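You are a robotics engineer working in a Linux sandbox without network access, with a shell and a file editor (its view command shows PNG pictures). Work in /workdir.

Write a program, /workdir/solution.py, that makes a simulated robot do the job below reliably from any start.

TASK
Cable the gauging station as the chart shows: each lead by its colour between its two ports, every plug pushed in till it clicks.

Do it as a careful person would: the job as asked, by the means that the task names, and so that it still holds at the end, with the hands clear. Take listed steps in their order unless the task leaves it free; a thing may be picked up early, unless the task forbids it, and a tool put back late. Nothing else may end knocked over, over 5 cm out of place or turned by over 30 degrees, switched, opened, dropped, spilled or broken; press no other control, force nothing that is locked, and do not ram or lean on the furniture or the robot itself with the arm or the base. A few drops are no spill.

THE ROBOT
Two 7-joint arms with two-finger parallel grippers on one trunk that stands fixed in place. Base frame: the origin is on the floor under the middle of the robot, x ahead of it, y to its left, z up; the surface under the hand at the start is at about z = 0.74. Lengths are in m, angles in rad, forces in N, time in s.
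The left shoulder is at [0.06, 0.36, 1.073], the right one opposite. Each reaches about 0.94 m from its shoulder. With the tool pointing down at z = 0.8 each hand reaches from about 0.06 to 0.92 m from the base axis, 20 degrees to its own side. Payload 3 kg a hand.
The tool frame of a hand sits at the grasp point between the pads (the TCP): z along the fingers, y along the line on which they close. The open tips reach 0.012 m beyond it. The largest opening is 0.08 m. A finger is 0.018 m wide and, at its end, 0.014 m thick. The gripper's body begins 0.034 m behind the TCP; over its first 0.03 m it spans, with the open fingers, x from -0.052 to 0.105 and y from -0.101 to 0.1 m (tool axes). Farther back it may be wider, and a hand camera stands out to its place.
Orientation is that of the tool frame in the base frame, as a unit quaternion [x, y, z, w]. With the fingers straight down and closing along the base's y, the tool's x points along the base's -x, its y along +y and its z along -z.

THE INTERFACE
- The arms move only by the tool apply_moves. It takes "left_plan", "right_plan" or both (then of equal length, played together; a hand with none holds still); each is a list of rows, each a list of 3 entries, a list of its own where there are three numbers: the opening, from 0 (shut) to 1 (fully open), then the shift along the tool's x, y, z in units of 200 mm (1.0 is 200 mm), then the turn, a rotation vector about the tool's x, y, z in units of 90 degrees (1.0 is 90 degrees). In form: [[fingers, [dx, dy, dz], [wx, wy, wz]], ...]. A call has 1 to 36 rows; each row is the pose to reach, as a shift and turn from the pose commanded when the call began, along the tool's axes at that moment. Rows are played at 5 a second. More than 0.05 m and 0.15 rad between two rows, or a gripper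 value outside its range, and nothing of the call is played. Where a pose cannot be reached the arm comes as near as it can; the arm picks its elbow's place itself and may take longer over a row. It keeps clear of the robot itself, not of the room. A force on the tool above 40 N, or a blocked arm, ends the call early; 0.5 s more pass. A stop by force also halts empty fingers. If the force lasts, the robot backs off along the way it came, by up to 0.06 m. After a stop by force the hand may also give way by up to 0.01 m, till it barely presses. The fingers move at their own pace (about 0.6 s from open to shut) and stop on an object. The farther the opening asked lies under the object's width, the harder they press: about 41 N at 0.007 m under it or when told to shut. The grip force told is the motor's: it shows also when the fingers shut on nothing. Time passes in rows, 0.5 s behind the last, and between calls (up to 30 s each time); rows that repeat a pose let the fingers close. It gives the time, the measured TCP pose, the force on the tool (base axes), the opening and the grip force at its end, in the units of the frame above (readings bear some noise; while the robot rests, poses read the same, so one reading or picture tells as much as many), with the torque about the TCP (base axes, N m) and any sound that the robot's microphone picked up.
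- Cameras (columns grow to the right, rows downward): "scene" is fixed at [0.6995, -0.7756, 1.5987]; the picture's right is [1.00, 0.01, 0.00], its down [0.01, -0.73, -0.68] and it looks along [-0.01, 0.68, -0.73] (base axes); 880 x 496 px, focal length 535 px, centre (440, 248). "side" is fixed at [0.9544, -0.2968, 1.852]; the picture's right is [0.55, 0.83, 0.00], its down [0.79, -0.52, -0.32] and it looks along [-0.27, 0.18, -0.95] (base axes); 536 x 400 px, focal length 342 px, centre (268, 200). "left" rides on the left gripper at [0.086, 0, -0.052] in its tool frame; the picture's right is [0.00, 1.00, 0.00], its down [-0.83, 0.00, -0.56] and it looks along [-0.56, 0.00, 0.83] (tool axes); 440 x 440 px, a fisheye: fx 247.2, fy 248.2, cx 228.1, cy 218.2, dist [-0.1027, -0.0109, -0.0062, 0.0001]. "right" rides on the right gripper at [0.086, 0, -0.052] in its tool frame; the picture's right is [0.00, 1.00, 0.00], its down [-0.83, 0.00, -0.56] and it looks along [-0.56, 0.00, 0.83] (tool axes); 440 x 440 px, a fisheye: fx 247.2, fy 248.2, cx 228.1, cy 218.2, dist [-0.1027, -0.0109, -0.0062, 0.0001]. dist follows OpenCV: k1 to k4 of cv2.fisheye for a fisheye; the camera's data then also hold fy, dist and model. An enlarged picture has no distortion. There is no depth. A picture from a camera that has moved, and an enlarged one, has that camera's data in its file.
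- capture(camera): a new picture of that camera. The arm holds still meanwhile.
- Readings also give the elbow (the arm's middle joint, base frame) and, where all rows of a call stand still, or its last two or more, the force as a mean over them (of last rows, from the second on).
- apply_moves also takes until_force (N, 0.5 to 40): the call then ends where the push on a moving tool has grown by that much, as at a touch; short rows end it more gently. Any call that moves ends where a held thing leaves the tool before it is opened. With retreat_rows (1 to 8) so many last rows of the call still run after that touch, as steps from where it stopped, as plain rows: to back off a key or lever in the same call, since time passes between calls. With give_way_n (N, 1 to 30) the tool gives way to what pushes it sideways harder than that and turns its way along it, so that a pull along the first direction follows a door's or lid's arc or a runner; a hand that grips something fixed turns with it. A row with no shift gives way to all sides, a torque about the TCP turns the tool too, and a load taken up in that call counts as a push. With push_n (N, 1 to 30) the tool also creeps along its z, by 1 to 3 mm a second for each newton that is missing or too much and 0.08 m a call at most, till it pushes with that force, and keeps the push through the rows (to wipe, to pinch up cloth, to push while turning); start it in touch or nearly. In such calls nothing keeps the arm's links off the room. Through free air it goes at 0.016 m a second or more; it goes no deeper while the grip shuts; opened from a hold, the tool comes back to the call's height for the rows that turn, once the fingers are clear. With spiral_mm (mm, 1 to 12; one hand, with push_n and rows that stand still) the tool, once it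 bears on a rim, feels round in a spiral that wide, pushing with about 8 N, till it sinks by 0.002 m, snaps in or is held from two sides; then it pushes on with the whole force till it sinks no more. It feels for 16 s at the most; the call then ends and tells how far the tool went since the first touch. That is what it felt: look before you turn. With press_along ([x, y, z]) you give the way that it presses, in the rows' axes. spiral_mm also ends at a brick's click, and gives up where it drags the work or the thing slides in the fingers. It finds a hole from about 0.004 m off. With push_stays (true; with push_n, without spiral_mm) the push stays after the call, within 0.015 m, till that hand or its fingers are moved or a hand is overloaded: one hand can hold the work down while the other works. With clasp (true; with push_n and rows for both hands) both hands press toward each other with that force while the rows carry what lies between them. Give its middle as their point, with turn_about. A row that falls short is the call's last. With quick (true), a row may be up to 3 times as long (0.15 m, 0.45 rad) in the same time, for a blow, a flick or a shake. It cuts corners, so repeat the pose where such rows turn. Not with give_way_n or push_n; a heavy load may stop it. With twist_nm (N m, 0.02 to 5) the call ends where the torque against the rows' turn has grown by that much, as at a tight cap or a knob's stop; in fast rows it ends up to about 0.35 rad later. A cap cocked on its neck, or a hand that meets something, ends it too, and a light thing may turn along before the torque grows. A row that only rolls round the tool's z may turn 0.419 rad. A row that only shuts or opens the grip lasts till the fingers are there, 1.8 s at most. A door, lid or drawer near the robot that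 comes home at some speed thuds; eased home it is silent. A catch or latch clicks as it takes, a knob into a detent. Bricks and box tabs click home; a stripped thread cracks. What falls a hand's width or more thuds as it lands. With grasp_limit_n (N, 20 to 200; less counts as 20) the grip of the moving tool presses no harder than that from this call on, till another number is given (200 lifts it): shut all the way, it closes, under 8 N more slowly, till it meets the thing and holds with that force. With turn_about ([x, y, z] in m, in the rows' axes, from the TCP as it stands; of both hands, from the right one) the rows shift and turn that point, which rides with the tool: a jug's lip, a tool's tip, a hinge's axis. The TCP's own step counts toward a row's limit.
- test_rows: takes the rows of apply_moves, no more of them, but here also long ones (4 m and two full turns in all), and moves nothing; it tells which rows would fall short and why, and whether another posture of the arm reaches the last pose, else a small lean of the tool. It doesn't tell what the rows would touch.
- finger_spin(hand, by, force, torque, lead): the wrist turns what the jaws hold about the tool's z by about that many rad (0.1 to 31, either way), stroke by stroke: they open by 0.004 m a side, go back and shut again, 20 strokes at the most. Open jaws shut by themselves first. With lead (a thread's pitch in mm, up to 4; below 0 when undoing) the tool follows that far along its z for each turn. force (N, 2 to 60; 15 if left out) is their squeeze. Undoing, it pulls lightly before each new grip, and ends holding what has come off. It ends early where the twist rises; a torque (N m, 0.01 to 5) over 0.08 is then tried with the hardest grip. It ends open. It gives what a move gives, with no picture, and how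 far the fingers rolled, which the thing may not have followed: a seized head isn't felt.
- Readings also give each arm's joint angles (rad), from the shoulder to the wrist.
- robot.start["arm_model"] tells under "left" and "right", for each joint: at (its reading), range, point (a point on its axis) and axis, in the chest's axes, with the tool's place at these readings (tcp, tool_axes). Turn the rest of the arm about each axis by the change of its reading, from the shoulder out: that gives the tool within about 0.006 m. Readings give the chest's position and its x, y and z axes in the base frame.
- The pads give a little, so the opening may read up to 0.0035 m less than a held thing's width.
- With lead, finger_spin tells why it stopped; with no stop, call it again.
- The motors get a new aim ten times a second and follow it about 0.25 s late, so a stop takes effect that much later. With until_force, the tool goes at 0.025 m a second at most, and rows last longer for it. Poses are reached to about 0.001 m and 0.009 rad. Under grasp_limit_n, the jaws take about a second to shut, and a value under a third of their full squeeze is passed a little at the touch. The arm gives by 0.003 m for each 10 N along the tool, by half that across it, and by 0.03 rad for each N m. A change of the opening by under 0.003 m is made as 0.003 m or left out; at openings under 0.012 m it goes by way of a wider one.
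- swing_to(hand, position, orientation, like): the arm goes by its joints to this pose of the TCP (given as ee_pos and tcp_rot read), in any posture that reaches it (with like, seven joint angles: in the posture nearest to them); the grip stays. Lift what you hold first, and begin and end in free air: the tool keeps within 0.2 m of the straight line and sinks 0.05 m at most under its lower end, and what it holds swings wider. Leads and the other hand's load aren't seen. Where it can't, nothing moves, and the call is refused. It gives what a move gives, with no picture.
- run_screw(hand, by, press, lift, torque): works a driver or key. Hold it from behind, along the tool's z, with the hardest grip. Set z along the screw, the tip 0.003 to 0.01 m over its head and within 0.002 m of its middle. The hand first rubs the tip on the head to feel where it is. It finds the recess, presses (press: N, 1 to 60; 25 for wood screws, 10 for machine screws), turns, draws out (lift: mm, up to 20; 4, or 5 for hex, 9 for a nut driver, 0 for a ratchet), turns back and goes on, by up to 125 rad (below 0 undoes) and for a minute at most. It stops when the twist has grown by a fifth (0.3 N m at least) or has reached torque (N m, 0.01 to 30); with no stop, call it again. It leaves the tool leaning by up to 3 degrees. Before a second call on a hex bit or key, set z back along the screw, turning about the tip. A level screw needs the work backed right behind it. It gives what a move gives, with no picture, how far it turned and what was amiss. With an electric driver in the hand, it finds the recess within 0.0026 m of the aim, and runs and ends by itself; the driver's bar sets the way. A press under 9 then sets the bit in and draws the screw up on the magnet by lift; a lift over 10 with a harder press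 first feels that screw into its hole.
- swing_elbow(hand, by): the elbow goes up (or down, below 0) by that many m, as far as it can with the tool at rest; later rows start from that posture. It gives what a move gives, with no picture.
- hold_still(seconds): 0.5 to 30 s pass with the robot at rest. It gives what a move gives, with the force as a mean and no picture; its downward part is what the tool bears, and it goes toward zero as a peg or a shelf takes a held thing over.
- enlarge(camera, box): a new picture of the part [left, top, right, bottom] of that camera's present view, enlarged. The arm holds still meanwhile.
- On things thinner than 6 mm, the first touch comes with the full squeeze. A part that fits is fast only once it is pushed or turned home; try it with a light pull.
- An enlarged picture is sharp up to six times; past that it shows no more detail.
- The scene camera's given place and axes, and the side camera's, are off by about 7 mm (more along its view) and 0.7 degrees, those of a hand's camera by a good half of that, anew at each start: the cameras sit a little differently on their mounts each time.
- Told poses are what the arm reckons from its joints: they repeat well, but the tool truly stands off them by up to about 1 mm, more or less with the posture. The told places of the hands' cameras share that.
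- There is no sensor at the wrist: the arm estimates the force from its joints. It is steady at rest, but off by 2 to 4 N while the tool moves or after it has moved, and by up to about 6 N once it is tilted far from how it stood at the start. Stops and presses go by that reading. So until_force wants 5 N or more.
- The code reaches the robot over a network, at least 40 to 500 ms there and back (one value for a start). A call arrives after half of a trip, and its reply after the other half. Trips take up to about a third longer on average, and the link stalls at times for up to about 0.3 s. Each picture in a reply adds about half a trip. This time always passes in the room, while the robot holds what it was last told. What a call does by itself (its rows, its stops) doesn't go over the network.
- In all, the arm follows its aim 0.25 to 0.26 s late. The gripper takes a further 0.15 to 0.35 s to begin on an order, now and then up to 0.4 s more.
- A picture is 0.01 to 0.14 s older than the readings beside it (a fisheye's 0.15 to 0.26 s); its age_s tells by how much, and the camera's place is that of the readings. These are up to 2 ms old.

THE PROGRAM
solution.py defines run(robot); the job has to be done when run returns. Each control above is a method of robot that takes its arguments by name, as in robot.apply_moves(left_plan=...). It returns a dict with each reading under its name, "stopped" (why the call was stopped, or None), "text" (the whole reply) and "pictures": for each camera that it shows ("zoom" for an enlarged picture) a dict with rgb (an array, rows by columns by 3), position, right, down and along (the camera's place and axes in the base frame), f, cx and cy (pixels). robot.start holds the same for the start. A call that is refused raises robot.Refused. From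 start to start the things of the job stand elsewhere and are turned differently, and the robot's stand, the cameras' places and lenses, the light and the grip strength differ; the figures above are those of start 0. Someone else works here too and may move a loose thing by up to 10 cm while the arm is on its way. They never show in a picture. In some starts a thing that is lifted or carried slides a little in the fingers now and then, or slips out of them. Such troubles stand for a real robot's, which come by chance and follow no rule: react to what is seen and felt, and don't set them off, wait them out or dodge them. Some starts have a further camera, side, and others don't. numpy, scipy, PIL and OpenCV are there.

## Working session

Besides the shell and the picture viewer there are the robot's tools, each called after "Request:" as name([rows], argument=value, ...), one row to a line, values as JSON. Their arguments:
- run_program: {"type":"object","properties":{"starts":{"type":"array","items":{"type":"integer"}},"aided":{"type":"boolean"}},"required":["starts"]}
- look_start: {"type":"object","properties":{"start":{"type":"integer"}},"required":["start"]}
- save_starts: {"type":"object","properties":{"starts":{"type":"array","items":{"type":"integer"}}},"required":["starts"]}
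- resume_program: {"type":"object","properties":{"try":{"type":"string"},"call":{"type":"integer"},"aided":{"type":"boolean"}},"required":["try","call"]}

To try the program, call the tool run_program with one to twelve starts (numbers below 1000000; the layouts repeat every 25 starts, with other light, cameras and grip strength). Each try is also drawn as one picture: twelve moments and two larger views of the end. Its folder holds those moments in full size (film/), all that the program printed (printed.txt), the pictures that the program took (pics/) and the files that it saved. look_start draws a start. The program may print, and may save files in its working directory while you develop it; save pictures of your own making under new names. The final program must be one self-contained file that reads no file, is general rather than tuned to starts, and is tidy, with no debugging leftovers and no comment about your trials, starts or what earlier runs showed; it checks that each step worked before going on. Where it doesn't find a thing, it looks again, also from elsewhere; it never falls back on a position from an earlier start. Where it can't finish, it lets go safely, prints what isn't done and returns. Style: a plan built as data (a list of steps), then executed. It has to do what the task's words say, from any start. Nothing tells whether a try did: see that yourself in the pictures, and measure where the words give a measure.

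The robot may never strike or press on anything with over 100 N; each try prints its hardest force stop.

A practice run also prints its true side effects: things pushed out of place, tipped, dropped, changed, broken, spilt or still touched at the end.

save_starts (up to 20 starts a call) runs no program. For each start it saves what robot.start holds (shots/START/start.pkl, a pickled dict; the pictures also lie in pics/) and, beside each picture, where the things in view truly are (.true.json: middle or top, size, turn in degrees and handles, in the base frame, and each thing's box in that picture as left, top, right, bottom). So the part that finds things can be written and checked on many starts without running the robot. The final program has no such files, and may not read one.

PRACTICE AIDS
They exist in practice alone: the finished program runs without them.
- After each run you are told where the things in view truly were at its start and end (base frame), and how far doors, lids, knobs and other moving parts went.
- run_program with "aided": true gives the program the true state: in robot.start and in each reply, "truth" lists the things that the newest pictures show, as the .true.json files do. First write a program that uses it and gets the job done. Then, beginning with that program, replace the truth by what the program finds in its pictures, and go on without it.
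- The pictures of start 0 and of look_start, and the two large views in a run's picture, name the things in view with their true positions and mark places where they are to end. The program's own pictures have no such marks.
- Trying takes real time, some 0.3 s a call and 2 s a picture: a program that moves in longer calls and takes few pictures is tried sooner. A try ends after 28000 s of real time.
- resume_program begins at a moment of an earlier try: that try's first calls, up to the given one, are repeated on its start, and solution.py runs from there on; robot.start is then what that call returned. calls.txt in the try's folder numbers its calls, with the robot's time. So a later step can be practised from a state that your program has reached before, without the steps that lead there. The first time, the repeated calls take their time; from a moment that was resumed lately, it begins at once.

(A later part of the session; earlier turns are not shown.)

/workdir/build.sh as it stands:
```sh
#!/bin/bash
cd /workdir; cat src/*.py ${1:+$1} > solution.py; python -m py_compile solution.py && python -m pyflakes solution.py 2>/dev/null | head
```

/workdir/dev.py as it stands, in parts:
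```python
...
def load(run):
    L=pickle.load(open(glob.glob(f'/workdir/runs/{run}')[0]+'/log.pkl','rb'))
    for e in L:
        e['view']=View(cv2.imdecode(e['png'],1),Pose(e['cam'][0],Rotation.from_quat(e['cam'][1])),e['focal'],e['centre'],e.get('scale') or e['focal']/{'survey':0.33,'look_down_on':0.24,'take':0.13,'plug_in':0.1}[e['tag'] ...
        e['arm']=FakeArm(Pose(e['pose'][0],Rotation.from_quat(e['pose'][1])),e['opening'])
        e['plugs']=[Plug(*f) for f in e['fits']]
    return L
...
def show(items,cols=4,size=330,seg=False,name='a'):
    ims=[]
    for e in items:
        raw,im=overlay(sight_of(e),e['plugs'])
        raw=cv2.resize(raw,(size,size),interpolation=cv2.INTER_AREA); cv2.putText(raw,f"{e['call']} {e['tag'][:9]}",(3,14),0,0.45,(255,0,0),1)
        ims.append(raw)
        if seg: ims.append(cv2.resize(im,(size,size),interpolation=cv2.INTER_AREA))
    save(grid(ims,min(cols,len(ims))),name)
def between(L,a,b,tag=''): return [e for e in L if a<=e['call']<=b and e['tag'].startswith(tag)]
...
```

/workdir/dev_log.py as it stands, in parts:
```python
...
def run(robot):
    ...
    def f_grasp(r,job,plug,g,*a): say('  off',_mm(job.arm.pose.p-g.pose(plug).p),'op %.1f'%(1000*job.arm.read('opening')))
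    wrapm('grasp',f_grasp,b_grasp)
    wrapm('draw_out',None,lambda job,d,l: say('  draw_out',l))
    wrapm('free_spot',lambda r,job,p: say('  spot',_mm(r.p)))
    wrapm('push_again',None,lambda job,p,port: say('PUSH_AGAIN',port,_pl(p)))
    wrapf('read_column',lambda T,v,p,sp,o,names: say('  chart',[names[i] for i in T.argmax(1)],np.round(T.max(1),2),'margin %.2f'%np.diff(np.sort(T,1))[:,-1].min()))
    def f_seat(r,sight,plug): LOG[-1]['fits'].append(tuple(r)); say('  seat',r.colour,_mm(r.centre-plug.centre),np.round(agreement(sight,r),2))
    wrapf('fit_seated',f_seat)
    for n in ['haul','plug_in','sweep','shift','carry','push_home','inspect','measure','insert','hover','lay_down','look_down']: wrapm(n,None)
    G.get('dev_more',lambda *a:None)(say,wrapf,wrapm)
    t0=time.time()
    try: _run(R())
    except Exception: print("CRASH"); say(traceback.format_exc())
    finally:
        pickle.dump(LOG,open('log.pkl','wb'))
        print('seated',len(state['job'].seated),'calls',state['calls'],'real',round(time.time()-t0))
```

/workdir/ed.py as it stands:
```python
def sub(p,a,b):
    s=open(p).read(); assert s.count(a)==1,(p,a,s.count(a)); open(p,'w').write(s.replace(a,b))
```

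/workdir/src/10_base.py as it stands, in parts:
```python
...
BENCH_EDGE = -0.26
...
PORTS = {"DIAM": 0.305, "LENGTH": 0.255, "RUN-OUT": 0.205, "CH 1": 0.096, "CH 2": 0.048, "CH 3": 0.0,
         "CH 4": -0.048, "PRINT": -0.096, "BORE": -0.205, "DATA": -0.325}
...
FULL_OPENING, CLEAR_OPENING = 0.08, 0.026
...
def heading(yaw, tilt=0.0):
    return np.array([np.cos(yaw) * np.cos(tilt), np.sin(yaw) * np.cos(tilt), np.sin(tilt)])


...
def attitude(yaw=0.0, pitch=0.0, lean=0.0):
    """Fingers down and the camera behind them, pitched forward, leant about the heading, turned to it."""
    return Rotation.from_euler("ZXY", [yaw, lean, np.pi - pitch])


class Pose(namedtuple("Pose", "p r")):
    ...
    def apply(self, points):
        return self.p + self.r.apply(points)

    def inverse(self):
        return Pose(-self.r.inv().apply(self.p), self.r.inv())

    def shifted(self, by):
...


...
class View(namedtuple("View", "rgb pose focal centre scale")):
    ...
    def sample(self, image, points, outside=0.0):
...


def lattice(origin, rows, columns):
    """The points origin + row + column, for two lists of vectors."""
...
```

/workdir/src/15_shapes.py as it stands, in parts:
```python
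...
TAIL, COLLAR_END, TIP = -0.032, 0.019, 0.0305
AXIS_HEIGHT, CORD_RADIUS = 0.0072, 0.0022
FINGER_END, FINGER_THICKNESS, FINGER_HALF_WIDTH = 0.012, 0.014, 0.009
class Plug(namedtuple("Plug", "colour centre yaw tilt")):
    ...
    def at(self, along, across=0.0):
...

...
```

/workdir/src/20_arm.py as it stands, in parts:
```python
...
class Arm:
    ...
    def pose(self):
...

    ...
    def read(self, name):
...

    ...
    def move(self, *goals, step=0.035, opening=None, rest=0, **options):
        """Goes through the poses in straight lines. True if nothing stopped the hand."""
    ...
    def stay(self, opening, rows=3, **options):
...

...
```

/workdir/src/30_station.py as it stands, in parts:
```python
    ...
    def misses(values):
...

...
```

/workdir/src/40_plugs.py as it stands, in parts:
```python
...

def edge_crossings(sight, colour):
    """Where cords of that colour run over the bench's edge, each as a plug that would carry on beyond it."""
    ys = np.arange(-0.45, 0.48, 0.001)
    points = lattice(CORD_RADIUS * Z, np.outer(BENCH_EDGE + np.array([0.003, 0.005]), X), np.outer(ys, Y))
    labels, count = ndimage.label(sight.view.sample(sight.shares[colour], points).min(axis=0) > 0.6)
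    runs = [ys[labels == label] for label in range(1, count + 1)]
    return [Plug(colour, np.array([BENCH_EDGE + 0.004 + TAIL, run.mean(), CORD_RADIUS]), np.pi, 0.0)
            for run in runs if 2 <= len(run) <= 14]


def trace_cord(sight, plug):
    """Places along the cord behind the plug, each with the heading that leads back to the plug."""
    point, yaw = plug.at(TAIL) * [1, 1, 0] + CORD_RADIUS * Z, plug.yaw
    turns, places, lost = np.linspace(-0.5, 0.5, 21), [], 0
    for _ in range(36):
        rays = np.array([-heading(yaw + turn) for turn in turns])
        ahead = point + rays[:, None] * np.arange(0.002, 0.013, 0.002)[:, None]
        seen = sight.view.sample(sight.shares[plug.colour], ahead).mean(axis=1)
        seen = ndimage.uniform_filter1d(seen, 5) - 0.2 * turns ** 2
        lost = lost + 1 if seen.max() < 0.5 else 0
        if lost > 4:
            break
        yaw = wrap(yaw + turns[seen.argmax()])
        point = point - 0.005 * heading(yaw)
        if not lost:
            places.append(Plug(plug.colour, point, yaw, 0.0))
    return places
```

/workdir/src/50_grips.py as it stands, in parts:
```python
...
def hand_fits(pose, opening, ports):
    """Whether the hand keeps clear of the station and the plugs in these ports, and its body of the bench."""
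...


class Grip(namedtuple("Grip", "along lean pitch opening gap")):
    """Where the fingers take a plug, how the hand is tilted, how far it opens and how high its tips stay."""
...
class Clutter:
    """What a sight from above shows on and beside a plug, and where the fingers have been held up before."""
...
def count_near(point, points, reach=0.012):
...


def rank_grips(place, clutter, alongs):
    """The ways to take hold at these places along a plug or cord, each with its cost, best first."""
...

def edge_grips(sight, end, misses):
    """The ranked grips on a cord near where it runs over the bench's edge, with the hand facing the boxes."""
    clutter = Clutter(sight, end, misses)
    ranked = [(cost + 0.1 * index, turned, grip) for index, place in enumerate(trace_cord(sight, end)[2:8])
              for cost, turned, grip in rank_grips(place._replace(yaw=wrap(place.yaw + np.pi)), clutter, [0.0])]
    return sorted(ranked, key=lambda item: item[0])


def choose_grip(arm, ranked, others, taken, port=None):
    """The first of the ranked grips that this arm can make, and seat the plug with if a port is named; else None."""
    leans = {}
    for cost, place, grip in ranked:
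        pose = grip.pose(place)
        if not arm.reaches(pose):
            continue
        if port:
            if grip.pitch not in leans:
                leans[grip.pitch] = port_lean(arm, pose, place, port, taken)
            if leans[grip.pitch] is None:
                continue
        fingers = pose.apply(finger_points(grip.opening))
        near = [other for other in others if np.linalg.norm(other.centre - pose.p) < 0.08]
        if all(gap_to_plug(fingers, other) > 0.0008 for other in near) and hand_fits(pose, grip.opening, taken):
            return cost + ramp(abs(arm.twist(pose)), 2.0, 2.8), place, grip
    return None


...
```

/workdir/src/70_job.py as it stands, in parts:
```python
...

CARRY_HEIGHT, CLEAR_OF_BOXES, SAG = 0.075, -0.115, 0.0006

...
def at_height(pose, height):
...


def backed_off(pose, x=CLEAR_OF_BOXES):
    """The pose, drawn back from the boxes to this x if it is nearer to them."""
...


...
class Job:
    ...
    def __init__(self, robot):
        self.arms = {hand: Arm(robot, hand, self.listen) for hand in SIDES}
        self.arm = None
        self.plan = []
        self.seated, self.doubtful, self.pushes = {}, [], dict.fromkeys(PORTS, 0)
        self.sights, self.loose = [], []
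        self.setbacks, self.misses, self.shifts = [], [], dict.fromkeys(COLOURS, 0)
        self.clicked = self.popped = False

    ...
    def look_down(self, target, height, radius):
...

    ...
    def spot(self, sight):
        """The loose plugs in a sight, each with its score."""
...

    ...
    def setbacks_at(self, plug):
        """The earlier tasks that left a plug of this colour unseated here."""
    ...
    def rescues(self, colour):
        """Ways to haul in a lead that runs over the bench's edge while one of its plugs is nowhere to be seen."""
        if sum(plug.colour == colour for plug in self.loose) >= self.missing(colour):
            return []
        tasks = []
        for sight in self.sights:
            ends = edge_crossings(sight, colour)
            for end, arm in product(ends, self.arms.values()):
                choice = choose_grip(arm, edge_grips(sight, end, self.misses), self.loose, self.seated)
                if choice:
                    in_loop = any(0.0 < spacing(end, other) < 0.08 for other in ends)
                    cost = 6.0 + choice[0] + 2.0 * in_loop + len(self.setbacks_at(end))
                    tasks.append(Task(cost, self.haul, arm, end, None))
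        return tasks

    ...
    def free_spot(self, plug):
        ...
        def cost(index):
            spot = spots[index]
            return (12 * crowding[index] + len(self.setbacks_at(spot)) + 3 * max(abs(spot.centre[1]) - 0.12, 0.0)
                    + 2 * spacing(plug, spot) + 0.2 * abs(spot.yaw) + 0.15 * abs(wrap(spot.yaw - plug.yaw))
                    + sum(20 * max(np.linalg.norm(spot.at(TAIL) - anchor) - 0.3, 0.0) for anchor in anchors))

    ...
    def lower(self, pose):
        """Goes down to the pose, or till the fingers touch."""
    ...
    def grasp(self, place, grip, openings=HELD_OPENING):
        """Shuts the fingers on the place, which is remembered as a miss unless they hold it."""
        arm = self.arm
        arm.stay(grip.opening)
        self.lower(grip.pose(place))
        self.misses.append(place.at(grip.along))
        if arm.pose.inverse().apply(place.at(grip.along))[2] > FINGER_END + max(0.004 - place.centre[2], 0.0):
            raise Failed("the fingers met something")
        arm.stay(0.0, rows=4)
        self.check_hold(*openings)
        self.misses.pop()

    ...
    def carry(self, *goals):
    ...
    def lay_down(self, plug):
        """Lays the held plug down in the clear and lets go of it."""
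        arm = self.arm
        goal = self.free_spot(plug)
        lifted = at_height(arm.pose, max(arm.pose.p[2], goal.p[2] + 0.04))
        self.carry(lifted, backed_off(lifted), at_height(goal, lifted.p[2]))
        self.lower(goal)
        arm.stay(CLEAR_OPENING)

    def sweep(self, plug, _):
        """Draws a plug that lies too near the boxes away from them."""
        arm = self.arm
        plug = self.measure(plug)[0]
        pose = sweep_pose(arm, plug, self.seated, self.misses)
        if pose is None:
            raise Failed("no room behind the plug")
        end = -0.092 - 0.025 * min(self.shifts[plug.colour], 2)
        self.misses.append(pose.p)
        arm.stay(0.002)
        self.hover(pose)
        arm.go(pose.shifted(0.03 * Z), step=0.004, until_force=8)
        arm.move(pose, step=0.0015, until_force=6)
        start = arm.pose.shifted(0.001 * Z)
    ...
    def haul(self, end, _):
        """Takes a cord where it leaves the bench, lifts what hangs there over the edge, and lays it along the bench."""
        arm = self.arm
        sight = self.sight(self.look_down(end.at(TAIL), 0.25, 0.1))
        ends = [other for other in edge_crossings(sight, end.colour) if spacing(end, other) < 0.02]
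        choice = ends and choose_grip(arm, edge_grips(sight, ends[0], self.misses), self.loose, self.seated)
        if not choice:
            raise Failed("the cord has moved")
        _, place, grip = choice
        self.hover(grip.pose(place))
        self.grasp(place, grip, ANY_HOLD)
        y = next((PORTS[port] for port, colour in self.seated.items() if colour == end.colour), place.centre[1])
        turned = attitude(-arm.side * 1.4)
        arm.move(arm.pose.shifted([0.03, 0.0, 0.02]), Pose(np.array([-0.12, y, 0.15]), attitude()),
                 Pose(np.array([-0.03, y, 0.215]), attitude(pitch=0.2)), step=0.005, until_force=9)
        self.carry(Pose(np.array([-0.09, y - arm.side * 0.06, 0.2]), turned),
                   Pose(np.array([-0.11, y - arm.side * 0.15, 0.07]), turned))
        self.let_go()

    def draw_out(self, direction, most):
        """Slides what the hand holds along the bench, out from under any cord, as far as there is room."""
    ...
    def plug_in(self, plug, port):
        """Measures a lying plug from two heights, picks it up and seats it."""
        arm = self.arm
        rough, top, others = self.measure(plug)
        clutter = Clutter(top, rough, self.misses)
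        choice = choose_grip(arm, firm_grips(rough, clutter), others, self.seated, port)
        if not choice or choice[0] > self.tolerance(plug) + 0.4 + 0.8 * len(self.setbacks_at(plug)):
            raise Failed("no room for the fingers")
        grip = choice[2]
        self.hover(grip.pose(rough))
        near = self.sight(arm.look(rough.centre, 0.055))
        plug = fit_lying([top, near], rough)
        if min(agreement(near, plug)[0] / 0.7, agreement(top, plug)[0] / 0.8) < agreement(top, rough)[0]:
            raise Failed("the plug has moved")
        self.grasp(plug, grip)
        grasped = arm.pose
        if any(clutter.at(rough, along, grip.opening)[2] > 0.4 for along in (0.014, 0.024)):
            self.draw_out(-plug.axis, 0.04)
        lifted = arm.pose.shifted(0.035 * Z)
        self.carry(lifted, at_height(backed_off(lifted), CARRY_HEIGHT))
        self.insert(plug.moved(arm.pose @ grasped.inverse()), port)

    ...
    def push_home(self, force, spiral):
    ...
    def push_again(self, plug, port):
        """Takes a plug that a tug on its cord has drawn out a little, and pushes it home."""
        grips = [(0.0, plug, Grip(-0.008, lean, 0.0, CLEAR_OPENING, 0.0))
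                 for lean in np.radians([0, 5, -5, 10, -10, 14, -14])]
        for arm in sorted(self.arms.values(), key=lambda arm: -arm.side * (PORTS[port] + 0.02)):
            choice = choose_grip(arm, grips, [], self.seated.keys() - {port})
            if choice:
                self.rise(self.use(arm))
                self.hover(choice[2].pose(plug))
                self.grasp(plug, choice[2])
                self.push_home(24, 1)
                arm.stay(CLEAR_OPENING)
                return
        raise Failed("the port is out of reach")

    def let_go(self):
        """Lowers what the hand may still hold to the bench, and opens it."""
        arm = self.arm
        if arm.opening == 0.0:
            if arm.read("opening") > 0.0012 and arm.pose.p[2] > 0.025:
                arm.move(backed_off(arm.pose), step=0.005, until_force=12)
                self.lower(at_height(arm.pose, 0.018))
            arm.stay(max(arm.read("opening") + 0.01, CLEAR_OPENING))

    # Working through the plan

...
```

```bash
cd /workdir && python tally.py 024
```

```text
024_start29 plug_in=10 sweep=1 shift=1 | seat 0.1 chart 0.35 0.17
024_start32 plug_in=11 shift=1 pop@279 thud@279 F:next_task:reach@293 reach@293=2 PUSH_AGAIN@302 F:insert:click@357 F:next_task:reach@409 reach@409=2 F:next_task:reach@424 reach@424=2 F:next_task:reach@439 reach@439=2 F:next_task:reach@454 reach@454=2 F:next_task:reach@469 reach@469=2 F:next_task:reach@484 reach@484=2 F:next_task:reach@499 reach@499=2 F:next_task:reach@514 reach@514=2 F:next_task:reach@529 reach@529=2 F:next_task:reach@544 reach@544=2 F:next_task:reach@559 reach@559=2 F:next_task:reach@574 reach@574=2 F:next_task:reach@589 reach@589=2 F:next_task:reach@604 reach@604=2 F:next_task:reach@619 reach@619=2 F:next_task:reach@634 reach@634=2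 F:next_task:reach@649 reach@649=2 F:next_task:reach@664 reach@664=2 F:next_task:reach@679 reach@679=2 F:next_task:reach@694 reach@694=2 | seat -1.4 chart 0.32 0.19
024_start33 plug_in=11 reach@102 sweep=1 shift=1 F:grasp:something@267 PUSH_AGAIN@324 | seat 0.2 chart 0.33 0.18
024_start38 plug_in=11 shift=2 F:grasp:something@277 | seat 0.6 chart 0.34 0.18
024_start43 plug_in=12 sweep=2 left the tool@202 F:carry:up@202 shift=2 F:plug_in:fingers@317 F:grasp:something@326 haul=22 F:grasp:something@369 F:grasp:something@393 F:haul:moved@413 F:grasp:something@434 F:grasp:something@458 F:grasp:something@482 F:grasp:something@507 F:carry:up@534 F:grasp:something@562 F:grasp:something@587 F:grasp:something@611 F:grasp:something@636 F:grasp:something@660 F:grasp:something@685 F:grasp:something@709 F:grasp:something@734 F:grasp:something@758 F:grasp:something@783 F:grasp:something@807 F:grasp:something@832 F:grasp:something@856 F:grasp:something@881 | seat 9 chart 0.32 0.17
024_start45 plug_in=14 F:grasp:something@69 sweep=3 shift=4 F:carry:up@318 F:plug_in:fingers@334 pop@360 F:plug_in:fingers@430 40 N@440 | seat 0.2 chart 0.32 0.18
024_start47 shift=2 plug_in=11 F:insert:up@149 sweep=1 reach@363 PUSH_AGAIN@377 | seat 0.4 chart 0.32 0.20
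024_start48 plug_in=12 F:plug_in:fingers@163 shift=3 pop@301 thud@301 PUSH_AGAIN@328 PUSH_AGAIN@337 | seat 0.3 chart 0.34 0.19
024_start56 plug_in=13 F:grasp:something@69 sweep=2 F:insert:click@151 shift=4 F:measure:moved@353 F:measure:moved@369 F:plug_in:fingers@407 PUSH_AGAIN@457 | seat 0.6 chart 0.33 0.19
024_start65 plug_in=10 sweep=2 | seat 0.2 chart 0.34 0.20
```

```bash
cd /workdir && awk '$1>=300 && $1<=440' runs/024_start43/trace.txt | grep -v "seat\|NOTE\|fit" | cut -c1-120; awk '$1>=525 && $1<=565' runs/024_start43/trace.txt | grep -v "seat\|NOTE\|fit" | cut -c1-120; cat > t7.py <<E
from dev import *
L=load('024_start43'); S=between(L,285,420); print([(e['call'],e['tag'][:3]) for e in S])
S=[e for e in S if e['tag']!='survey' or e['plugs']][:9]+between(L,350,420,'haul')[:1]; show(S[:10],cols=5,size=270)
E
python t7.py
```

```text
302   off [0.4 0.1 -0.5] op 13.8
306   held d [-2.2 0.8 1.3] tip [-2.2 0.8 1.8] t1.1 agree [0.99 0.94] 
309    ! row 3: sank went: [0.0077, 0.0001, 0.0006] heard: snap F [-3. -1.  1.]
315 PICK plug_in CH 3 left red[-128.5 280.7 7.2] y-59 t0.0 c0.3 loose 1/1 views 1 t 744
317   FAILED in plug_in no room for the fingers op 79.9 [-69.4 284.6 183.9]
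319 PICK plug_in CH 3 left red[-128.4 280.8 7.2] y-59 t0.0 c1.1 loose 1/1 views 1 t 750
324   grip s4 lean0 pitch15 op20 gap1.5 depth7.4 
326    ! row 12: touch  F [ 0. -1.  0.]
326   FAILED in grasp the fingers met something op 20.0 [-128.3 276.9 31.7]
331 PICK shift  left red[-128.0 272.6 7.2] y-60 t0.0 c5.4 loose 1/1 views 1 t 772
335   grip s0 lean0 pitch0 op26 gap4.8 depth2.4 [-140.3 288.2 7.2]
339   off [0.1 -0.0 0.5] op 14.0
339   draw_out 0.05
340   spot [-199.3 180.2 18.2]
362 PICK haul  left red[-288.0 212.0 2.2] y180 t0.0 c10.4 loose 0/1 views 7 t 838
366   grip s0 lean-0 pitch0 op20 gap0.0 depth2.2 [-239.6 224.2 2.2]
369    ! row 11: touch  F [-1.  1.  1.]
369   FAILED in grasp the fingers met something op 20.0 [-239.6 223.8 16.9]
386 PICK haul  left red[-288.0 246.0 2.2] y180 t0.0 c11.1 loose 0/1 views 7 t 882
390   grip s0 lean0 pitch0 op20 gap0.0 depth2.2 [-241.3 243.5 2.2]
393    ! row 8: touch  F [-1.  2.  4.]
393   FAILED in grasp the fingers met something op 19.4 [-240.7 242.7 20.5]
410 PICK haul  right red[-288.0 215.0 2.2] y180 t0.0 c11.9 loose 0/1 views 7 t 924
413   FAILED in haul the cord has moved op 79.7 [-193.7 212.4 177.4]
427 PICK haul  right red[-288.0 247.5 2.2] y180 t0.0 c12.4 loose 0/1 views 7 t 960
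431   grip s0 lean0 pitch0 op26 gap0.0 depth2.2 [-226.6 242.0 2.2]
434    ! row 9: touch  F [1. 1. 3.]
434   FAILED in grasp the fingers met something op 25.9 [-226.1 241.9 19.6]
528   grip s0 lean-0 pitch0 op26 gap0.0 depth2.2 [-215.7 185.0 2.2]
531    ! row 12: touch  F [-1.  2.  2.]
532   off [-0.6 -0.4 0.7] op 6.2
533    ! row 25: touch  F [-5. -1. -2.]
534    ! row 4: touch  F [-1. -0. -0.]
534   FAILED in carry the left hand was held up op 6.2 [-160.5 234.3 84.0]
555 PICK haul  left red[-288.0 261.0 2.2] y180 t0.0 c11.5 loose 0/1 views 7 t 1208
559   grip s0 lean-0 pitch0 op26 gap0.0 depth2.2 [-241.4 263.7 2.2]
562    ! row 10: touch  F [0. 1. 1.]
562   FAILED in grasp the fingers met something op 26.5 [-241.3 263.1 16.8]
[(293, 'sur'), (295, 'mea'), (298, 'plu'), (306, 'ins'), (315, 'sur'), (317, 'mea'), (319, 'sur'), (321, 'mea'), (324, 'plu'), (331, 'sur'), (333, 'mea'), (350, 'sur'), (352, 'sur'), (354, 'sur'), (356, 'sur'), (358, 'sur'), (360, 'sur'), (362, 'sur'), (364, 'hau'), (374, 'sur'), (376, 'sur'), (378, 'sur'), (380, 'sur'), (382, 'sur'), (384, 'sur'), (386, 'sur'), (388, 'hau'), (398, 'sur'), (400, 'sur'), (402, 'sur'), (404, 'sur'), (406, 'sur'), (408, 'sur'), (410, 'sur'), (413, 'hau'), (415, 'sur'), (417, 'sur'), (419, 'sur')]
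```

View /workdir/v/a.png

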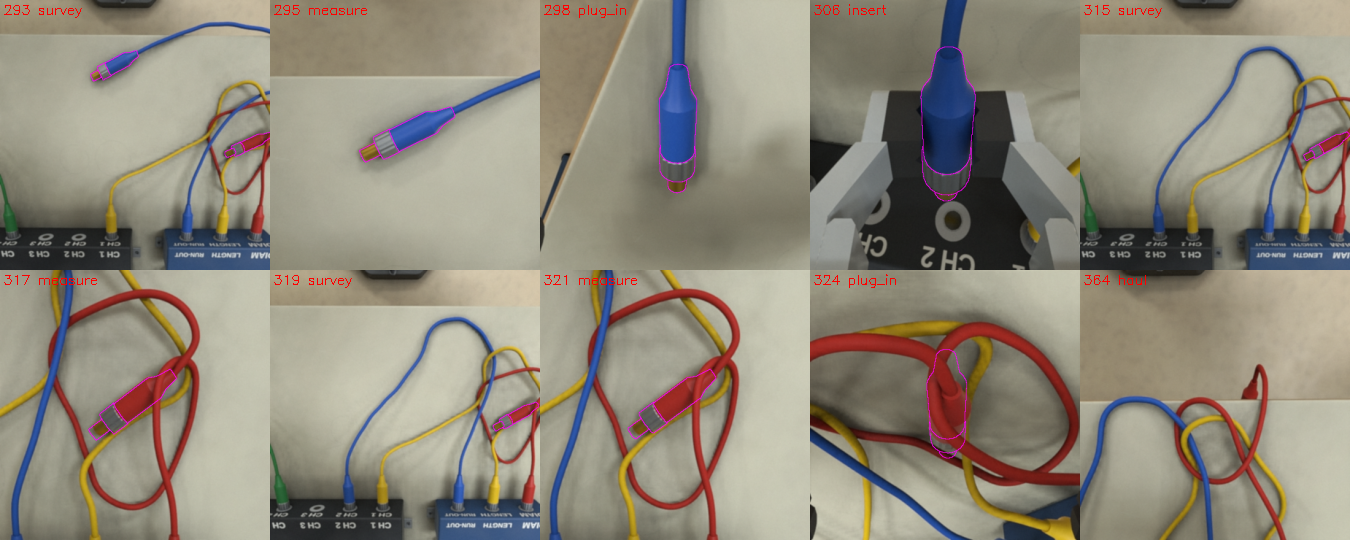

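```bash
cd /workdir && awk '$1>=245 && $1<=400' runs/024_start32/trace.txt | grep -v "seat\|NOTE\|fit1" | cut -c1-110; cat > t7.py <<E
from dev import *
L=load('024_start32'); S=[e for e in between(L,245,410) if e['tag']!='inspect']; print([(e['call'],e['tag'][:3]) for e in S])
M=load('024_start43')
show([e for e in S if e['tag'] in('measure','insert')][:6]+[between(L,281,283)[0],between(L,396,410)[0]]+between(M,520,560,'haul'),cols=5,size=270)
E
python t7.py
```

```text
246    ! row 11: touch  F [-0.  1.  2.]
247   off [0.3 -0.2 2.1] op 14.1
251   held d [0.3 -2.0 0.8] tip [0.3 -2.2 1.6] t1.3 agree [0.98 0.97] 
254    ! row 3: sank went: [0.0083, 0.0002, 0.0006] heard: snap F [-3.  1.  1.]
262 PICK shift  left red[-98.6 65.0 7.2] y-45 t0.0 c5.0 loose 1/1 views 2 t 581
267   grip s0 lean0 pitch0 op26 gap1.5 depth5.7 [-91.9 57.8 7.2]
271   off [-0.0 -0.4 -0.3] op 14.0
271   draw_out 0.05
271   spot [-108.6 20.2 15.0]
279    !  heard: pop, thud F [-0. -0. -4.]
293   FAILED in next_task no loose plug is within reach op 79.9 [-359.5 -528.7 343.1]
302 PUSH_AGAIN RUN-OUT blue[-20.9 204.5 34.1] y0 t0.0
305   grip s-8 lean0 pitch0 op26 gap0.0 depth7.0 
309   off [0.2 0.0 0.2] op 14.0
310    !  went: [0.0014, 0.0005, 0.0007] F [-10.  -1.   2.]
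328 PICK plug_in CH 2 right blue[-116.8 81.4 7.2] y99 t0.0 c1.8 loose 2/2 views 7 t 738
334   fit2 blue[-115.5 83.4 6.3] y99 t1.1 agree [0.91 0.5 ] 
334   grip s-5 lean-0 pitch8 op26 gap1.5 depth3.5 
338   off [0.1 0.6 0.1] op 14.5
342   held d [3.3 -2.1 5.9] tip [3.2 -1.8 4.1] t-3.2 agree [0.96 0.  ] 
344    ! row 8: touch  F [-2.  2.  0.]
345    !  went: [0.004, 0.0017, 0.0033] F [-7.  2. -2.]
349   held d [-5.0 -3.2 7.9] tip [-5.4 -5.2 12.4] t8.5 agree [0.95 0.  ] 
351    ! row 5: touch  F [-1.  1.  2.]
352    !  went: [0.0001, -0.0009, 0.006] F [-7.  3.  0.]
353   spot [-115.0 47.9 16.0]
356    ! row 12: touch  F [1. 1. 2.]
357   FAILED in insert the plug did not click op 25.7 [-115.0 46.7 19.9]
374 PICK plug_in CH 2 right blue[-95.4 57.6 7.2] y2 t0.0 c0.7 loose 1/2 views 7 t 876
379   fit2 blue[-95.6 57.6 7.6] y2 t-0.8 agree [0.96 0.64] 
379   grip s-5 lean-0 pitch8 op26 gap1.5 depth5.3 
383   off [0.3 0.5 0.5] op 13.9
387   held d [-0.7 -0.7 0.8] tip [-0.7 -0.7 1.3] t1.1 agree [0.99 0.18] 
390    ! row 3: sank went: [0.0085, 0.0, 0.0004] heard: snap F [-2.  0.  1.]
[(251, 'ins'), (260, 'sur'), (262, 'sur'), (265, 'mea'), (280, 'sur'), (282, 'sur'), (284, 'sur'), (286, 'sur'), (288, 'sur'), (290, 'sur'), (292, 'sur'), (316, 'sur'), (318, 'sur'), (320, 'sur'), (322, 'sur'), (324, 'sur'), (326, 'sur'), (328, 'sur'), (331, 'mea'), (334, 'plu'), (342, 'ins'), (349, 'ins'), (362, 'sur'), (364, 'sur'), (366, 'sur'), (368, 'sur'), (370, 'sur'), (372, 'sur'), (374, 'sur'), (376, 'mea'), (379, 'plu'), (387, 'ins'), (396, 'sur'), (398, 'sur'), (400, 'sur'), (402, 'sur'), (404, 'sur'), (406, 'sur'), (408, 'sur')]
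```

View /workdir/v/a.png

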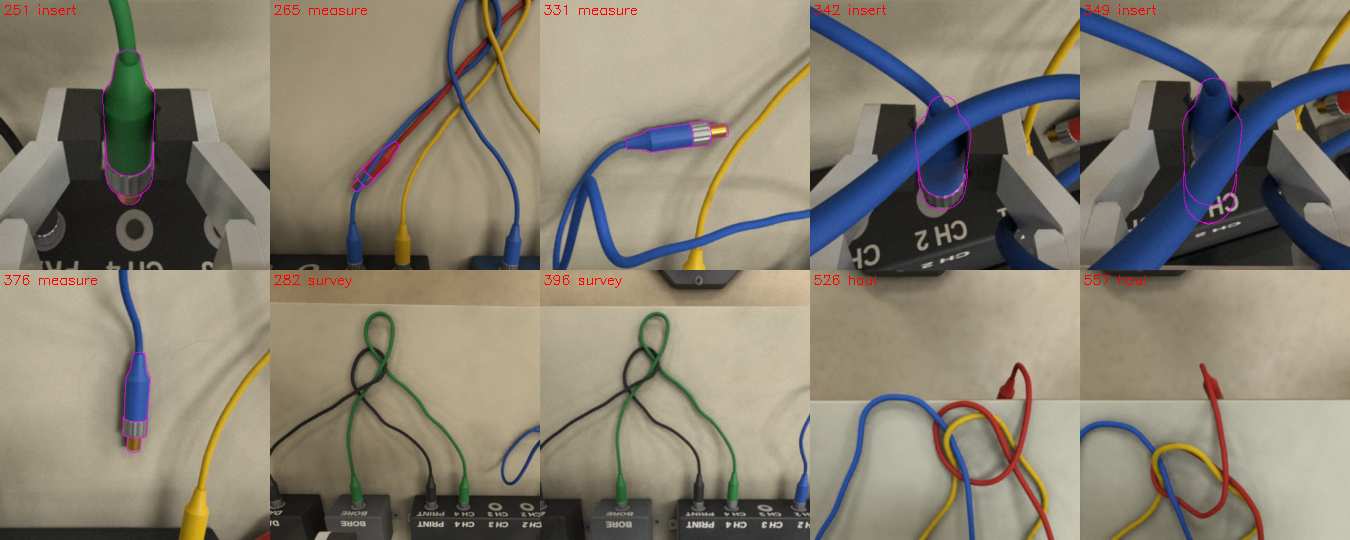

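```bash
cd /workdir && grep -B7 "pop" runs/024_start45/trace.txt runs/024_start48/trace.txt -h | grep -v fit1 | cut -c1-110; cat > t7.py <<E
from dev import *
A=load('024_start45'); B=load('024_start48')
show(between(A,330,362)[-4:]+between(B,270,303)[-3:]+between(B,338,380,'survey')[:1],cols=4,size=270)
E
python t7.py
```

```text
334 NOTE Trying again: no room for the fingers.
344 PICK shift  left red[-80.3 97.6 7.2] y-33 t0.0 c8.2 loose 1/1 views 5 t 730
348   grip s0 lean0 pitch0 op26 gap1.5 depth5.7 [-78.6 97.0 7.2]
352   off [0.2 0.5 -0.2] op 14.1
352   draw_out 0.05
352   spot [-135.7 37.9 15.0]
360    !  heard: pop F [-0.  3. -3.]
--
276    ! row 3: sank went: [0.0081, 0.0, 0.0007] heard: snap F [-1. -2.  1.]
284 PICK shift  left black[-92.3 -74.2 7.2] y39 t0.0 c5.0 loose 1/1 views 2 t 604
288   grip s0 lean-0 pitch0 op26 gap4.8 depth2.4 [-89.4 -72.1 7.2]
292   off [-0.5 0.1 0.3] op 14.0
292   draw_out 0.05
293   spot [-115.6 -26.6 18.3]
301    !  heard: pop, thud F [ 2. -1. -1.]
```

View /workdir/v/a.png

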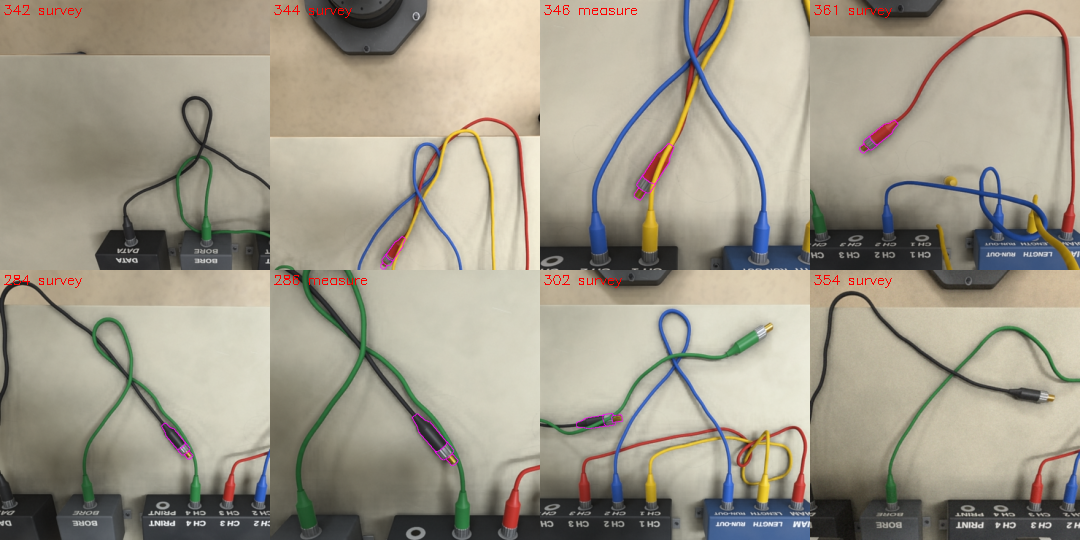

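```bash
cd /workdir && for s in 32 45 48 43; do echo == $s; grep PICK runs/024_start$s/trace.txt | head -15 | sed -E 's/ PICK//; s/plug_in //; s/ 7.2\]/]/; s/\.[0-9]//g; s/ t0//; s/ loose.*//; s/ (l|r)(eft|ight) / \1 /' | tr '\n' ';'; echo; done
```

```text
== 32
36 LENGTH l yellow[-74 141] y-109 c0;60 DIAM l red[-64 49] y-55 c2;85 RUN-OUT l blue[-231 32] y-84 c2;110 CH 1 l yellow[-36 129] y-84 c2;134 CH 2 l blue[-189 32] y-85 c0;164 DATA r black[-173 -94] y63 c0;190 PRINT r black[-137 -116] y61 c0;214 BORE r green[-190 -183] y71 c1;238 CH 4 r green[-59 -159] y52 c1;262 shift  l red[-98 65] y-45 c5;328 CH 2 r blue[-116 81] y99 c1;374 CH 2 r blue[-95 57] y2 c0;
== 45
36 LENGTH l yellow[-36 129] y-98 c1;60 DATA r black[-51 -142] y91 c1;76 DIAM l red[-118 35] y-84 c1;102 CH 1 l yellow[-79 179] y-85 c1;126 RUN-OUT l blue[-215 93] y-153 c0;151 CH 4 r green[-81 -53] y90 c4;176 DATA r black[-106 -136] y70 c0;201 sweep  r black[-50 -161] y59 c2;217 PRINT r black[-102 -145] y91 c1;241 BORE r green[-144 -15] y63 c0;266 shift  r blue[-110 93] y-93 c2;286 CH 2 l blue[-120 8] y-63 c3;309 shift  l red[-80 91] y-38 c6;332 CH 3 l red[-80 97] y-33 c7;344 shift  l red[-80 97] y-33 c8;
== 48
36 LENGTH l yellow[-45 120] y-81 c1;60 DATA r black[-86 -98] y68 c0;86 BORE r green[-211 -49] y88 c1;110 DIAM l red[-75 33] y-94 c2;136 CH 4 r green[-177 -56] y81 c0;161 PRINT r black[-92 -75] y39 c1;167 RUN-OUT l blue[-213 167] y-76 c2;192 shift  l red[-121 137] y-112 c2;212 CH 3 l red[-135 80] y-42 c2;236 CH 2 l blue[-126 147] y-92 c2;260 CH 1 l yellow[-100 109] y-95 c1;284 shift  l black[-92 -74] y39 c5;302 shift  l black[-120 24] y99 c4;356 CH 4 r green[-233 167] y114 c0;379 PRINT r black[-156 -11] y77 c0;
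== 43
36 LENGTH l yellow[-45 68] y-72 c2;61 DATA r black[-69 -146] y96 c0;86 sweep  r black[-27 -143] y83 c1;102 sweep  r black[-39 -198] y85 c1;118 BORE r green[-221 -45] y72 c1;143 CH 4 r green[-182 -63] y85 c0;167 PRINT r black[-126 -230] y112 c0;191 CH 1 l yellow[-86 42] y-64 c2;208 shift  l red[-208 66] y-119 c2;226 CH 1 l yellow[-89 48] y-70 c1;248 DIAM l red[-184 5] y-102 c0;271 RUN-OUT l blue[-196 169] y-94 c0;293 CH 2 l blue[-224 103] y-65 c0;315 CH 3 l red[-128 280] y-59 c0;319 CH 3 l red[-128 280] y-59 c1;
```

```bash
cd /workdir && python - <<'E'
from ed import sub
import re
P,G,J=['src/'+n+'.py' for n in '40_plugs 50_grips 70_job'.split()]
s=open(P).read()
a=s.index('def edge_crossings'); b=s.index('def trace_cord')
s=s[:a]+'''def stray_ends(sight, colour):
    """Where leads of that colour run over the bench's edge or in among the boxes, each as a plug beyond that place."""
    ys, ends = np.arange(-0.45, 0.48, 0.001), []
    for x, yaw in [(BENCH_EDGE + 0.004, np.pi), (-0.01, 0.0)]:
        points = lattice(CORD_RADIUS * Z, np.outer([x - 0.001, x + 0.001], X), np.outer(ys, Y))
        labels, count = ndimage.label(sight.view.sample(sight.shares[colour], points).min(axis=0) > 0.6)
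        runs = [ys[labels == label] for label in range(1, count + 1)]
        ends += [Plug(colour, np.array([x, run.mean(), CORD_RADIUS]) - TAIL * heading(yaw), yaw, 0.0)
                 for run in runs if 2 <= len(run) <= 22]
    return ends


'''+s[b:]
open(P,'w').write(s)
s=open(G).read()
a=s.index('def edge_grips'); b=s.index('def choose_grip')
s=s[:a]+'''def stray_grips(sight, end, misses):
    """The ranked grips on the cord of a stray end, with the hand facing the boxes."""
    clutter = Clutter(sight, end, misses)
    places = [place._replace(yaw=np.arctan(np.tan(place.yaw))) for place in trace_cord(sight, end)[2:22:2]]
    ranked = [(cost + 0.15 * index, place, grip) for index, place in enumerate(places)
              for cost, _, grip in rank_grips(place, clutter, [0.0])]
    if places and end.centre[0] < BENCH_EDGE:
        overhang = Plug(end.colour, np.array([BENCH_EDGE - 0.015, end.centre[1], 0.0]), 0.0, 0.0)
        ranked.append((1.2 * count_near(overhang.centre, misses), overhang, Grip(0.0, 0.0, 0.0, 0.044, -0.006)))
    return sorted(ranked, key=lambda item: item[0])


'''+s[b:]
open(G,'w').write(s)
s=open(J).read().replace('edge_crossings','stray_ends').replace('edge_grips','stray_grips')
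open(J,'w').write(s)
sub(J,'''        """Ways to haul in a lead that runs over the bench's edge while one of its plugs is nowhere to be seen."""''','''        """Ways to haul in a lead that runs off the open bench while one of its plugs is nowhere to be seen."""''')
sub(J,'''        """Takes a cord where it leaves the bench, lifts what hangs there over the edge, and lays it along the bench."""
        arm = self.arm
        sight = self.sight(self.look_down(end.at(TAIL), 0.25, 0.1))
''','''        """Takes a stray end by its cord and brings it back to the open bench."""
        arm = self.arm
        sight = self.sight(self.look_down(end.at(TAIL - 0.04), 0.25, 0.11))
''')
sub(J,'''        y = next((PORTS[port] for port, colour in self.seated.items() if colour == end.colour), place.centre[1])
        turned = attitude(-arm.side * 1.4)
        arm.move(arm.pose.shifted([0.03, 0.0, 0.02]), Pose(np.array([-0.12, y, 0.15]), attitude()),
                 Pose(np.array([-0.03, y, 0.215]), attitude(pitch=0.2)), step=0.005, until_force=9)
        self.carry(Pose(np.array([-0.09, y - arm.side * 0.06, 0.2]), turned),
                   Pose(np.array([-0.11, y - arm.side * 0.15, 0.07]), turned))
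        self.let_go()
''','''        self.grasped = None
        if end.centre[0] < BENCH_EDGE:
            self.lift_over_edge(end)
        else:
            self.draw_out(-X, 0.1)
        self.let_go()

    def lift_over_edge(self, end):
        """Lifts the held cord till what hung from it is over the bench, and trails it along the boxes."""
        arm = self.arm
        y = next((PORTS[port] for port, colour in self.seated.items() if colour == end.colour), end.centre[1])
        turned = attitude(-arm.side * 1.4)
        arm.move(at_height(arm.pose, 0.04), Pose(np.array([-0.12, y, 0.15]), attitude()),
                 Pose(np.array([-0.03, y, 0.215]), attitude(pitch=0.2)), step=0.005, until_force=9)
        self.carry(Pose(np.array([-0.09, y - arm.side * 0.06, 0.2]), turned),
                   Pose(np.array([-0.11, y - arm.side * 0.15, 0.07]), turned))
''')
sub(J,'''        self.misses.append(place.at(grip.along))
        if arm.pose.inverse().apply(place.at(grip.along))[2] > FINGER_END + max(0.004 - place.centre[2], 0.0):
''','''        self.grasped = arm.pose
        self.misses.append(place.at(grip.along))
        if arm.pose.inverse().apply(place.at(grip.along))[2] > FINGER_END + 0.008 * (place.centre[2] < 0.004):
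''')
sub(J,'''        self.grasp(plug, grip)
        grasped = arm.pose
''','''        self.grasp(plug, grip)
        grasped = arm.pose
''')
sub(J,'''        self.lower(goal)
        arm.stay(CLEAR_OPENING)
''','''        self.lower(goal)
        self.release()

    def release(self):
        """Lets go, and opens wide where the hand took hold: a cord that it has caught on a finger slips off there."""
        arm = self.arm
        arm.stay(max(arm.read("opening") + 0.01, CLEAR_OPENING))
        if arm.pose.p[2] < SKIM_HEIGHT:
            arm.move(at_height(arm.pose, SKIM_HEIGHT), step=0.004)
        if self.grasped:
            back = at_height(backed_off(self.grasped, -0.1), SKIM_HEIGHT)
            if hand_fits(back, arm.opening, self.seated):
                arm.move(back, step=0.005, until_force=8)
        widest = (opening for opening in (FULL_OPENING, 0.06, 0.04) if hand_fits(arm.pose, opening, self.seated))
        arm.stay(next(widest, arm.opening))
''')
sub(J,'''            arm.stay(max(arm.read("opening") + 0.01, CLEAR_OPENING))

''','''            self.release()

''')
sub(J,'CARRY_HEIGHT, CLEAR_OF_BOXES, SAG = 0.075, -0.115, 0.0006','CARRY_HEIGHT, SKIM_HEIGHT, CLEAR_OF_BOXES, SAG = 0.075, 0.034, -0.115, 0.0006')
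sub(J,'''        self.arm = None
''','''        self.arm = self.grasped = None
''')
sub(J,'''                self.grasp(plug, choice[2])
                self.push_home(24, 1)
                arm.stay(CLEAR_OPENING)
                return
''','''                try:
                    self.grasp(plug, choice[2])
                    self.push_home(24, 1)
                finally:
                    arm.stay(CLEAR_OPENING)
                return
''')
sub(J,'''            return (12 * crowding[index] + len(self.setbacks_at(spot)) + 3 * max(abs(spot.centre[1]) - 0.12, 0.0)
''','''            return (12 * crowding[index] + len(self.setbacks_at(spot))
                    + 15 * max(-0.16 - spot.centre[0], 0.0) + 3 * max(abs(spot.centre[1]) - 0.12, 0.0)
''')
E
awk 'length>120{print FILENAME":"FNR": "length}' src/*.py; sed -i "s/'haul','plug_in'/'release','haul','plug_in'/" dev_log.py; python mkresume.py 024_start32 258; sed -n 257,260p runs/024_start32/calls.txt
```

```text
dict_keys(['LENGTH', 'DIAM', 'RUN-OUT', 'CH 1', 'CH 2', 'DATA', 'PRINT', 'BORE', 'CH 4'])
257 574.1 s apply_moves
258 576.0 s apply_moves
259 577.9 s apply_moves
260 578.2 s enlarge
```

Request:
resume_program(try="024_start32", call=258)

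```text
start 32: the program ran to its end; ended at 985 s after 156 calls; force stops 0; side effects: none; picture: runs/025_start32/film.png
truly, at the start (base frame, m): red lead middle [0.616, 0.204, 0.744]; red plug middle [0.676, 0.074, 0.747], turned 36.0 degrees; red plug middle [0.714, 0.082, 0.747], turned 30.0 degrees; yellow lead middle [0.752, 0.312, 0.743]; yellow plug middle [0.705, 0.173, 0.747], turned -22.0 degrees; yellow plug middle [0.745, 0.159, 0.747], turned -22.0 degrees; blue lead middle [0.558, 0.214, 0.744]; blue plug middle [0.547, 0.065, 0.747], turned 4.0 degrees; blue plug middle [0.59, 0.065, 0.747], turned 2.0 degrees; green lead middle [0.58, -0.306, 0.743]; green plug middle [0.591, -0.155, 0.748], turned 73.0 degrees; green plug middle [0.632, -0.164, 0.747], turned -15.0 degrees; black lead middle [0.557, -0.208, 0.743]; black plug middle [0.606, -0.065, 0.747], turned -30.0 degrees; black plug middle [0.643, -0.085, 0.747], turned -30.0 degrees
truly, at the end (base frame, m): red lead middle [0.635, 0.183, 0.757]; red plug middle [0.76, 0.03, 0.773], turned 5.0 degrees; red plug middle [0.76, 0.335, 0.774], turned -88.0 degrees; yellow lead middle [0.628, 0.204, 0.753]; yellow plug middle [0.76, 0.285, 0.774], turned -91.0 degrees; yellow plug middle [0.76, 0.126, 0.774], turned -82.0 degrees; blue lead middle [0.627, 0.154, 0.759]; blue plug middle [0.76, 0.235, 0.774], turned 28.0 degrees; blue plug middle [0.76, 0.078, 0.773], turned -12.0 degrees; green lead middle [0.628, -0.114, 0.757]; green plug middle [0.76, -0.175, 0.774], turned 100.0 degrees; green plug middle [0.76, -0.018, 0.774], turned -91.0 degrees; black lead middle [0.647, -0.168, 0.759]; black plug middle [0.76, -0.294, 0.774], turned -163.0 degrees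; black plug middle [0.76, -0.066, 0.774], turned 124.0 degrees
seated 10 calls 153 real 204
```

```bash
cd /workdir && grep -v "seat\|fit\|NOTE" runs/025_start32/trace.txt | cut -c1-110 | head -40
```

```text
4 PICK shift  left red[-99.3 65.7 7.2] y-45 t0.0 c5.0 loose 1/1 views 2 t 583
9   grip s0 lean0 pitch0 op26 gap1.5 depth5.7 [-92.3 58.4 7.2]
13   off [0.0 -0.7 -0.2] op 13.9
13   draw_out 0.05
13   spot [-108.6 20.5 15.0]
35 PICK shift  right red[-116.9 63.1 7.2] y-43 t0.0 c5.1 loose 1/1 views 6 t 651
40   grip s0 lean-0 pitch0 op26 gap0.0 depth2.2 [-170.4 111.2 2.2]
44   off [0.3 0.9 1.6] op 3.6
44   draw_out 0.05
45    ! row 7: touch  F [ 4. -2.  2.]
45   FAILED in carry the right hand was held up op 3.6 [-182.8 119.6 14.3]
56 PICK shift  right red[-112.2 91.8 7.2] y-19 t0.0 c5.4 loose 1/1 views 2 t 703
60   grip s0 lean-0 pitch0 op26 gap4.8 depth2.4 [-134.2 98.8 7.2]
64   off [0.6 0.2 1.2] op 13.8
64   draw_out 0.05
65   spot [-142.0 28.5 18.2]
77 PICK plug_in CH 3 right red[-123.6 15.2 7.2] y-39 t0.0 c0.1 loose 1/1 views 1 t 760
82   grip s-5 lean0 pitch0 op26 gap1.5 depth6.1 
86   off [0.6 0.0 0.1] op 13.9
90   held d [-2.8 -1.1 1.5] tip [-2.8 -1.0 1.7] t0.1 agree [0.99 0.86] 
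93    !  right hand out of reach, approached as far as the arm can: row 3 (row 3: the arm is stretched; short 
107 PUSH_AGAIN LENGTH yellow[-19.8 254.6 34.1] y0 t0.0
110   grip s-8 lean0 pitch0 op26 gap0.0 depth7.0 
114   off [-0.3 0.7 -0.2] op 14.1
115    !  went: [0.0002, 0.0001, 0.0] F [-8.  2.  0.]
116 PUSH_AGAIN CH 2 blue[-21.6 49.6 34.1] y0 t0.0
121   grip s-8 lean0 pitch0 op26 gap0.0 depth7.0 
125   off [-0.0 -0.6 0.4] op 14.0
126    !  went: [0.0016, -0.0009, 0.0002] F [-9.  5.  3.]
127 PUSH_AGAIN BORE green[-19.8 -204.9 34.1] y0 t0.0
133   grip s-8 lean0 pitch0 op26 gap0.0 depth7.0 
137   off [-0.2 0.5 -0.1] op 14.0
138    !  went: [0.0001, 0.0, 0.0] F [-6.  3. -0.]
```

```bash
cd /workdir && python mkresume.py 024_start32 394; sed -n 394,396p runs/024_start32/calls.txt
```

```text
dict_keys(['LENGTH', 'DIAM', 'RUN-OUT', 'CH 1', 'DATA', 'PRINT', 'BORE', 'CH 4', 'CH 2'])
394 918.0 s apply_moves
395 920.3 s apply_moves
396 920.5 s enlarge
```

Request:
resume_program(try="024_start32", call=394)

```text
start 32: the program ran to its end; ended at 1711 s after 359 calls; force stops 0; side effects: none; picture: runs/026_start32/film.png
truly, at the start (base frame, m): red lead middle [0.616, 0.204, 0.744]; red plug middle [0.676, 0.074, 0.747], turned 36.0 degrees; red plug middle [0.714, 0.082, 0.747], turned 30.0 degrees; yellow lead middle [0.752, 0.312, 0.743]; yellow plug middle [0.705, 0.173, 0.747], turned -22.0 degrees; yellow plug middle [0.745, 0.159, 0.747], turned -22.0 degrees; blue lead middle [0.558, 0.214, 0.744]; blue plug middle [0.547, 0.065, 0.747], turned 4.0 degrees; blue plug middle [0.59, 0.065, 0.747], turned 2.0 degrees; green lead middle [0.58, -0.306, 0.743]; green plug middle [0.591, -0.155, 0.748], turned 73.0 degrees; green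 plug middle [0.632, -0.164, 0.747], turned -15.0 degrees; black lead middle [0.557, -0.208, 0.743]; black plug middle [0.606, -0.065, 0.747], turned -30.0 degrees; black plug middle [0.643, -0.085, 0.747], turned -30.0 degrees
truly, at the end (base frame, m): red lead middle [0.635, 0.171, 0.762]; red plug middle [0.76, 0.03, 0.774], turned 90.0 degrees; red plug middle [0.76, 0.335, 0.774], turned -91.0 degrees; yellow lead middle [0.626, 0.21, 0.755]; yellow plug middle [0.76, 0.286, 0.774], turned -92.0 degrees; yellow plug middle [0.76, 0.127, 0.774], turned -93.0 degrees; blue lead middle [0.645, 0.142, 0.759]; blue plug middle [0.76, 0.235, 0.773], turned -45.0 degrees; blue plug middle [0.76, 0.078, 0.774], turned 90.0 degrees; green lead middle [0.626, -0.114, 0.757]; green plug middle [0.76, -0.175, 0.774], turned -129.0 degrees; green plug middle [0.76, -0.018, 0.774], turned -95.0 degrees; black lead middle [0.642, -0.167, 0.758]; black plug middle [0.76, -0.294, 0.774], turned -163.0 degrees; black plug middle [0.76, -0.066, 0.773], turned 172.0 degrees
seated 10 calls 356 real 301
```

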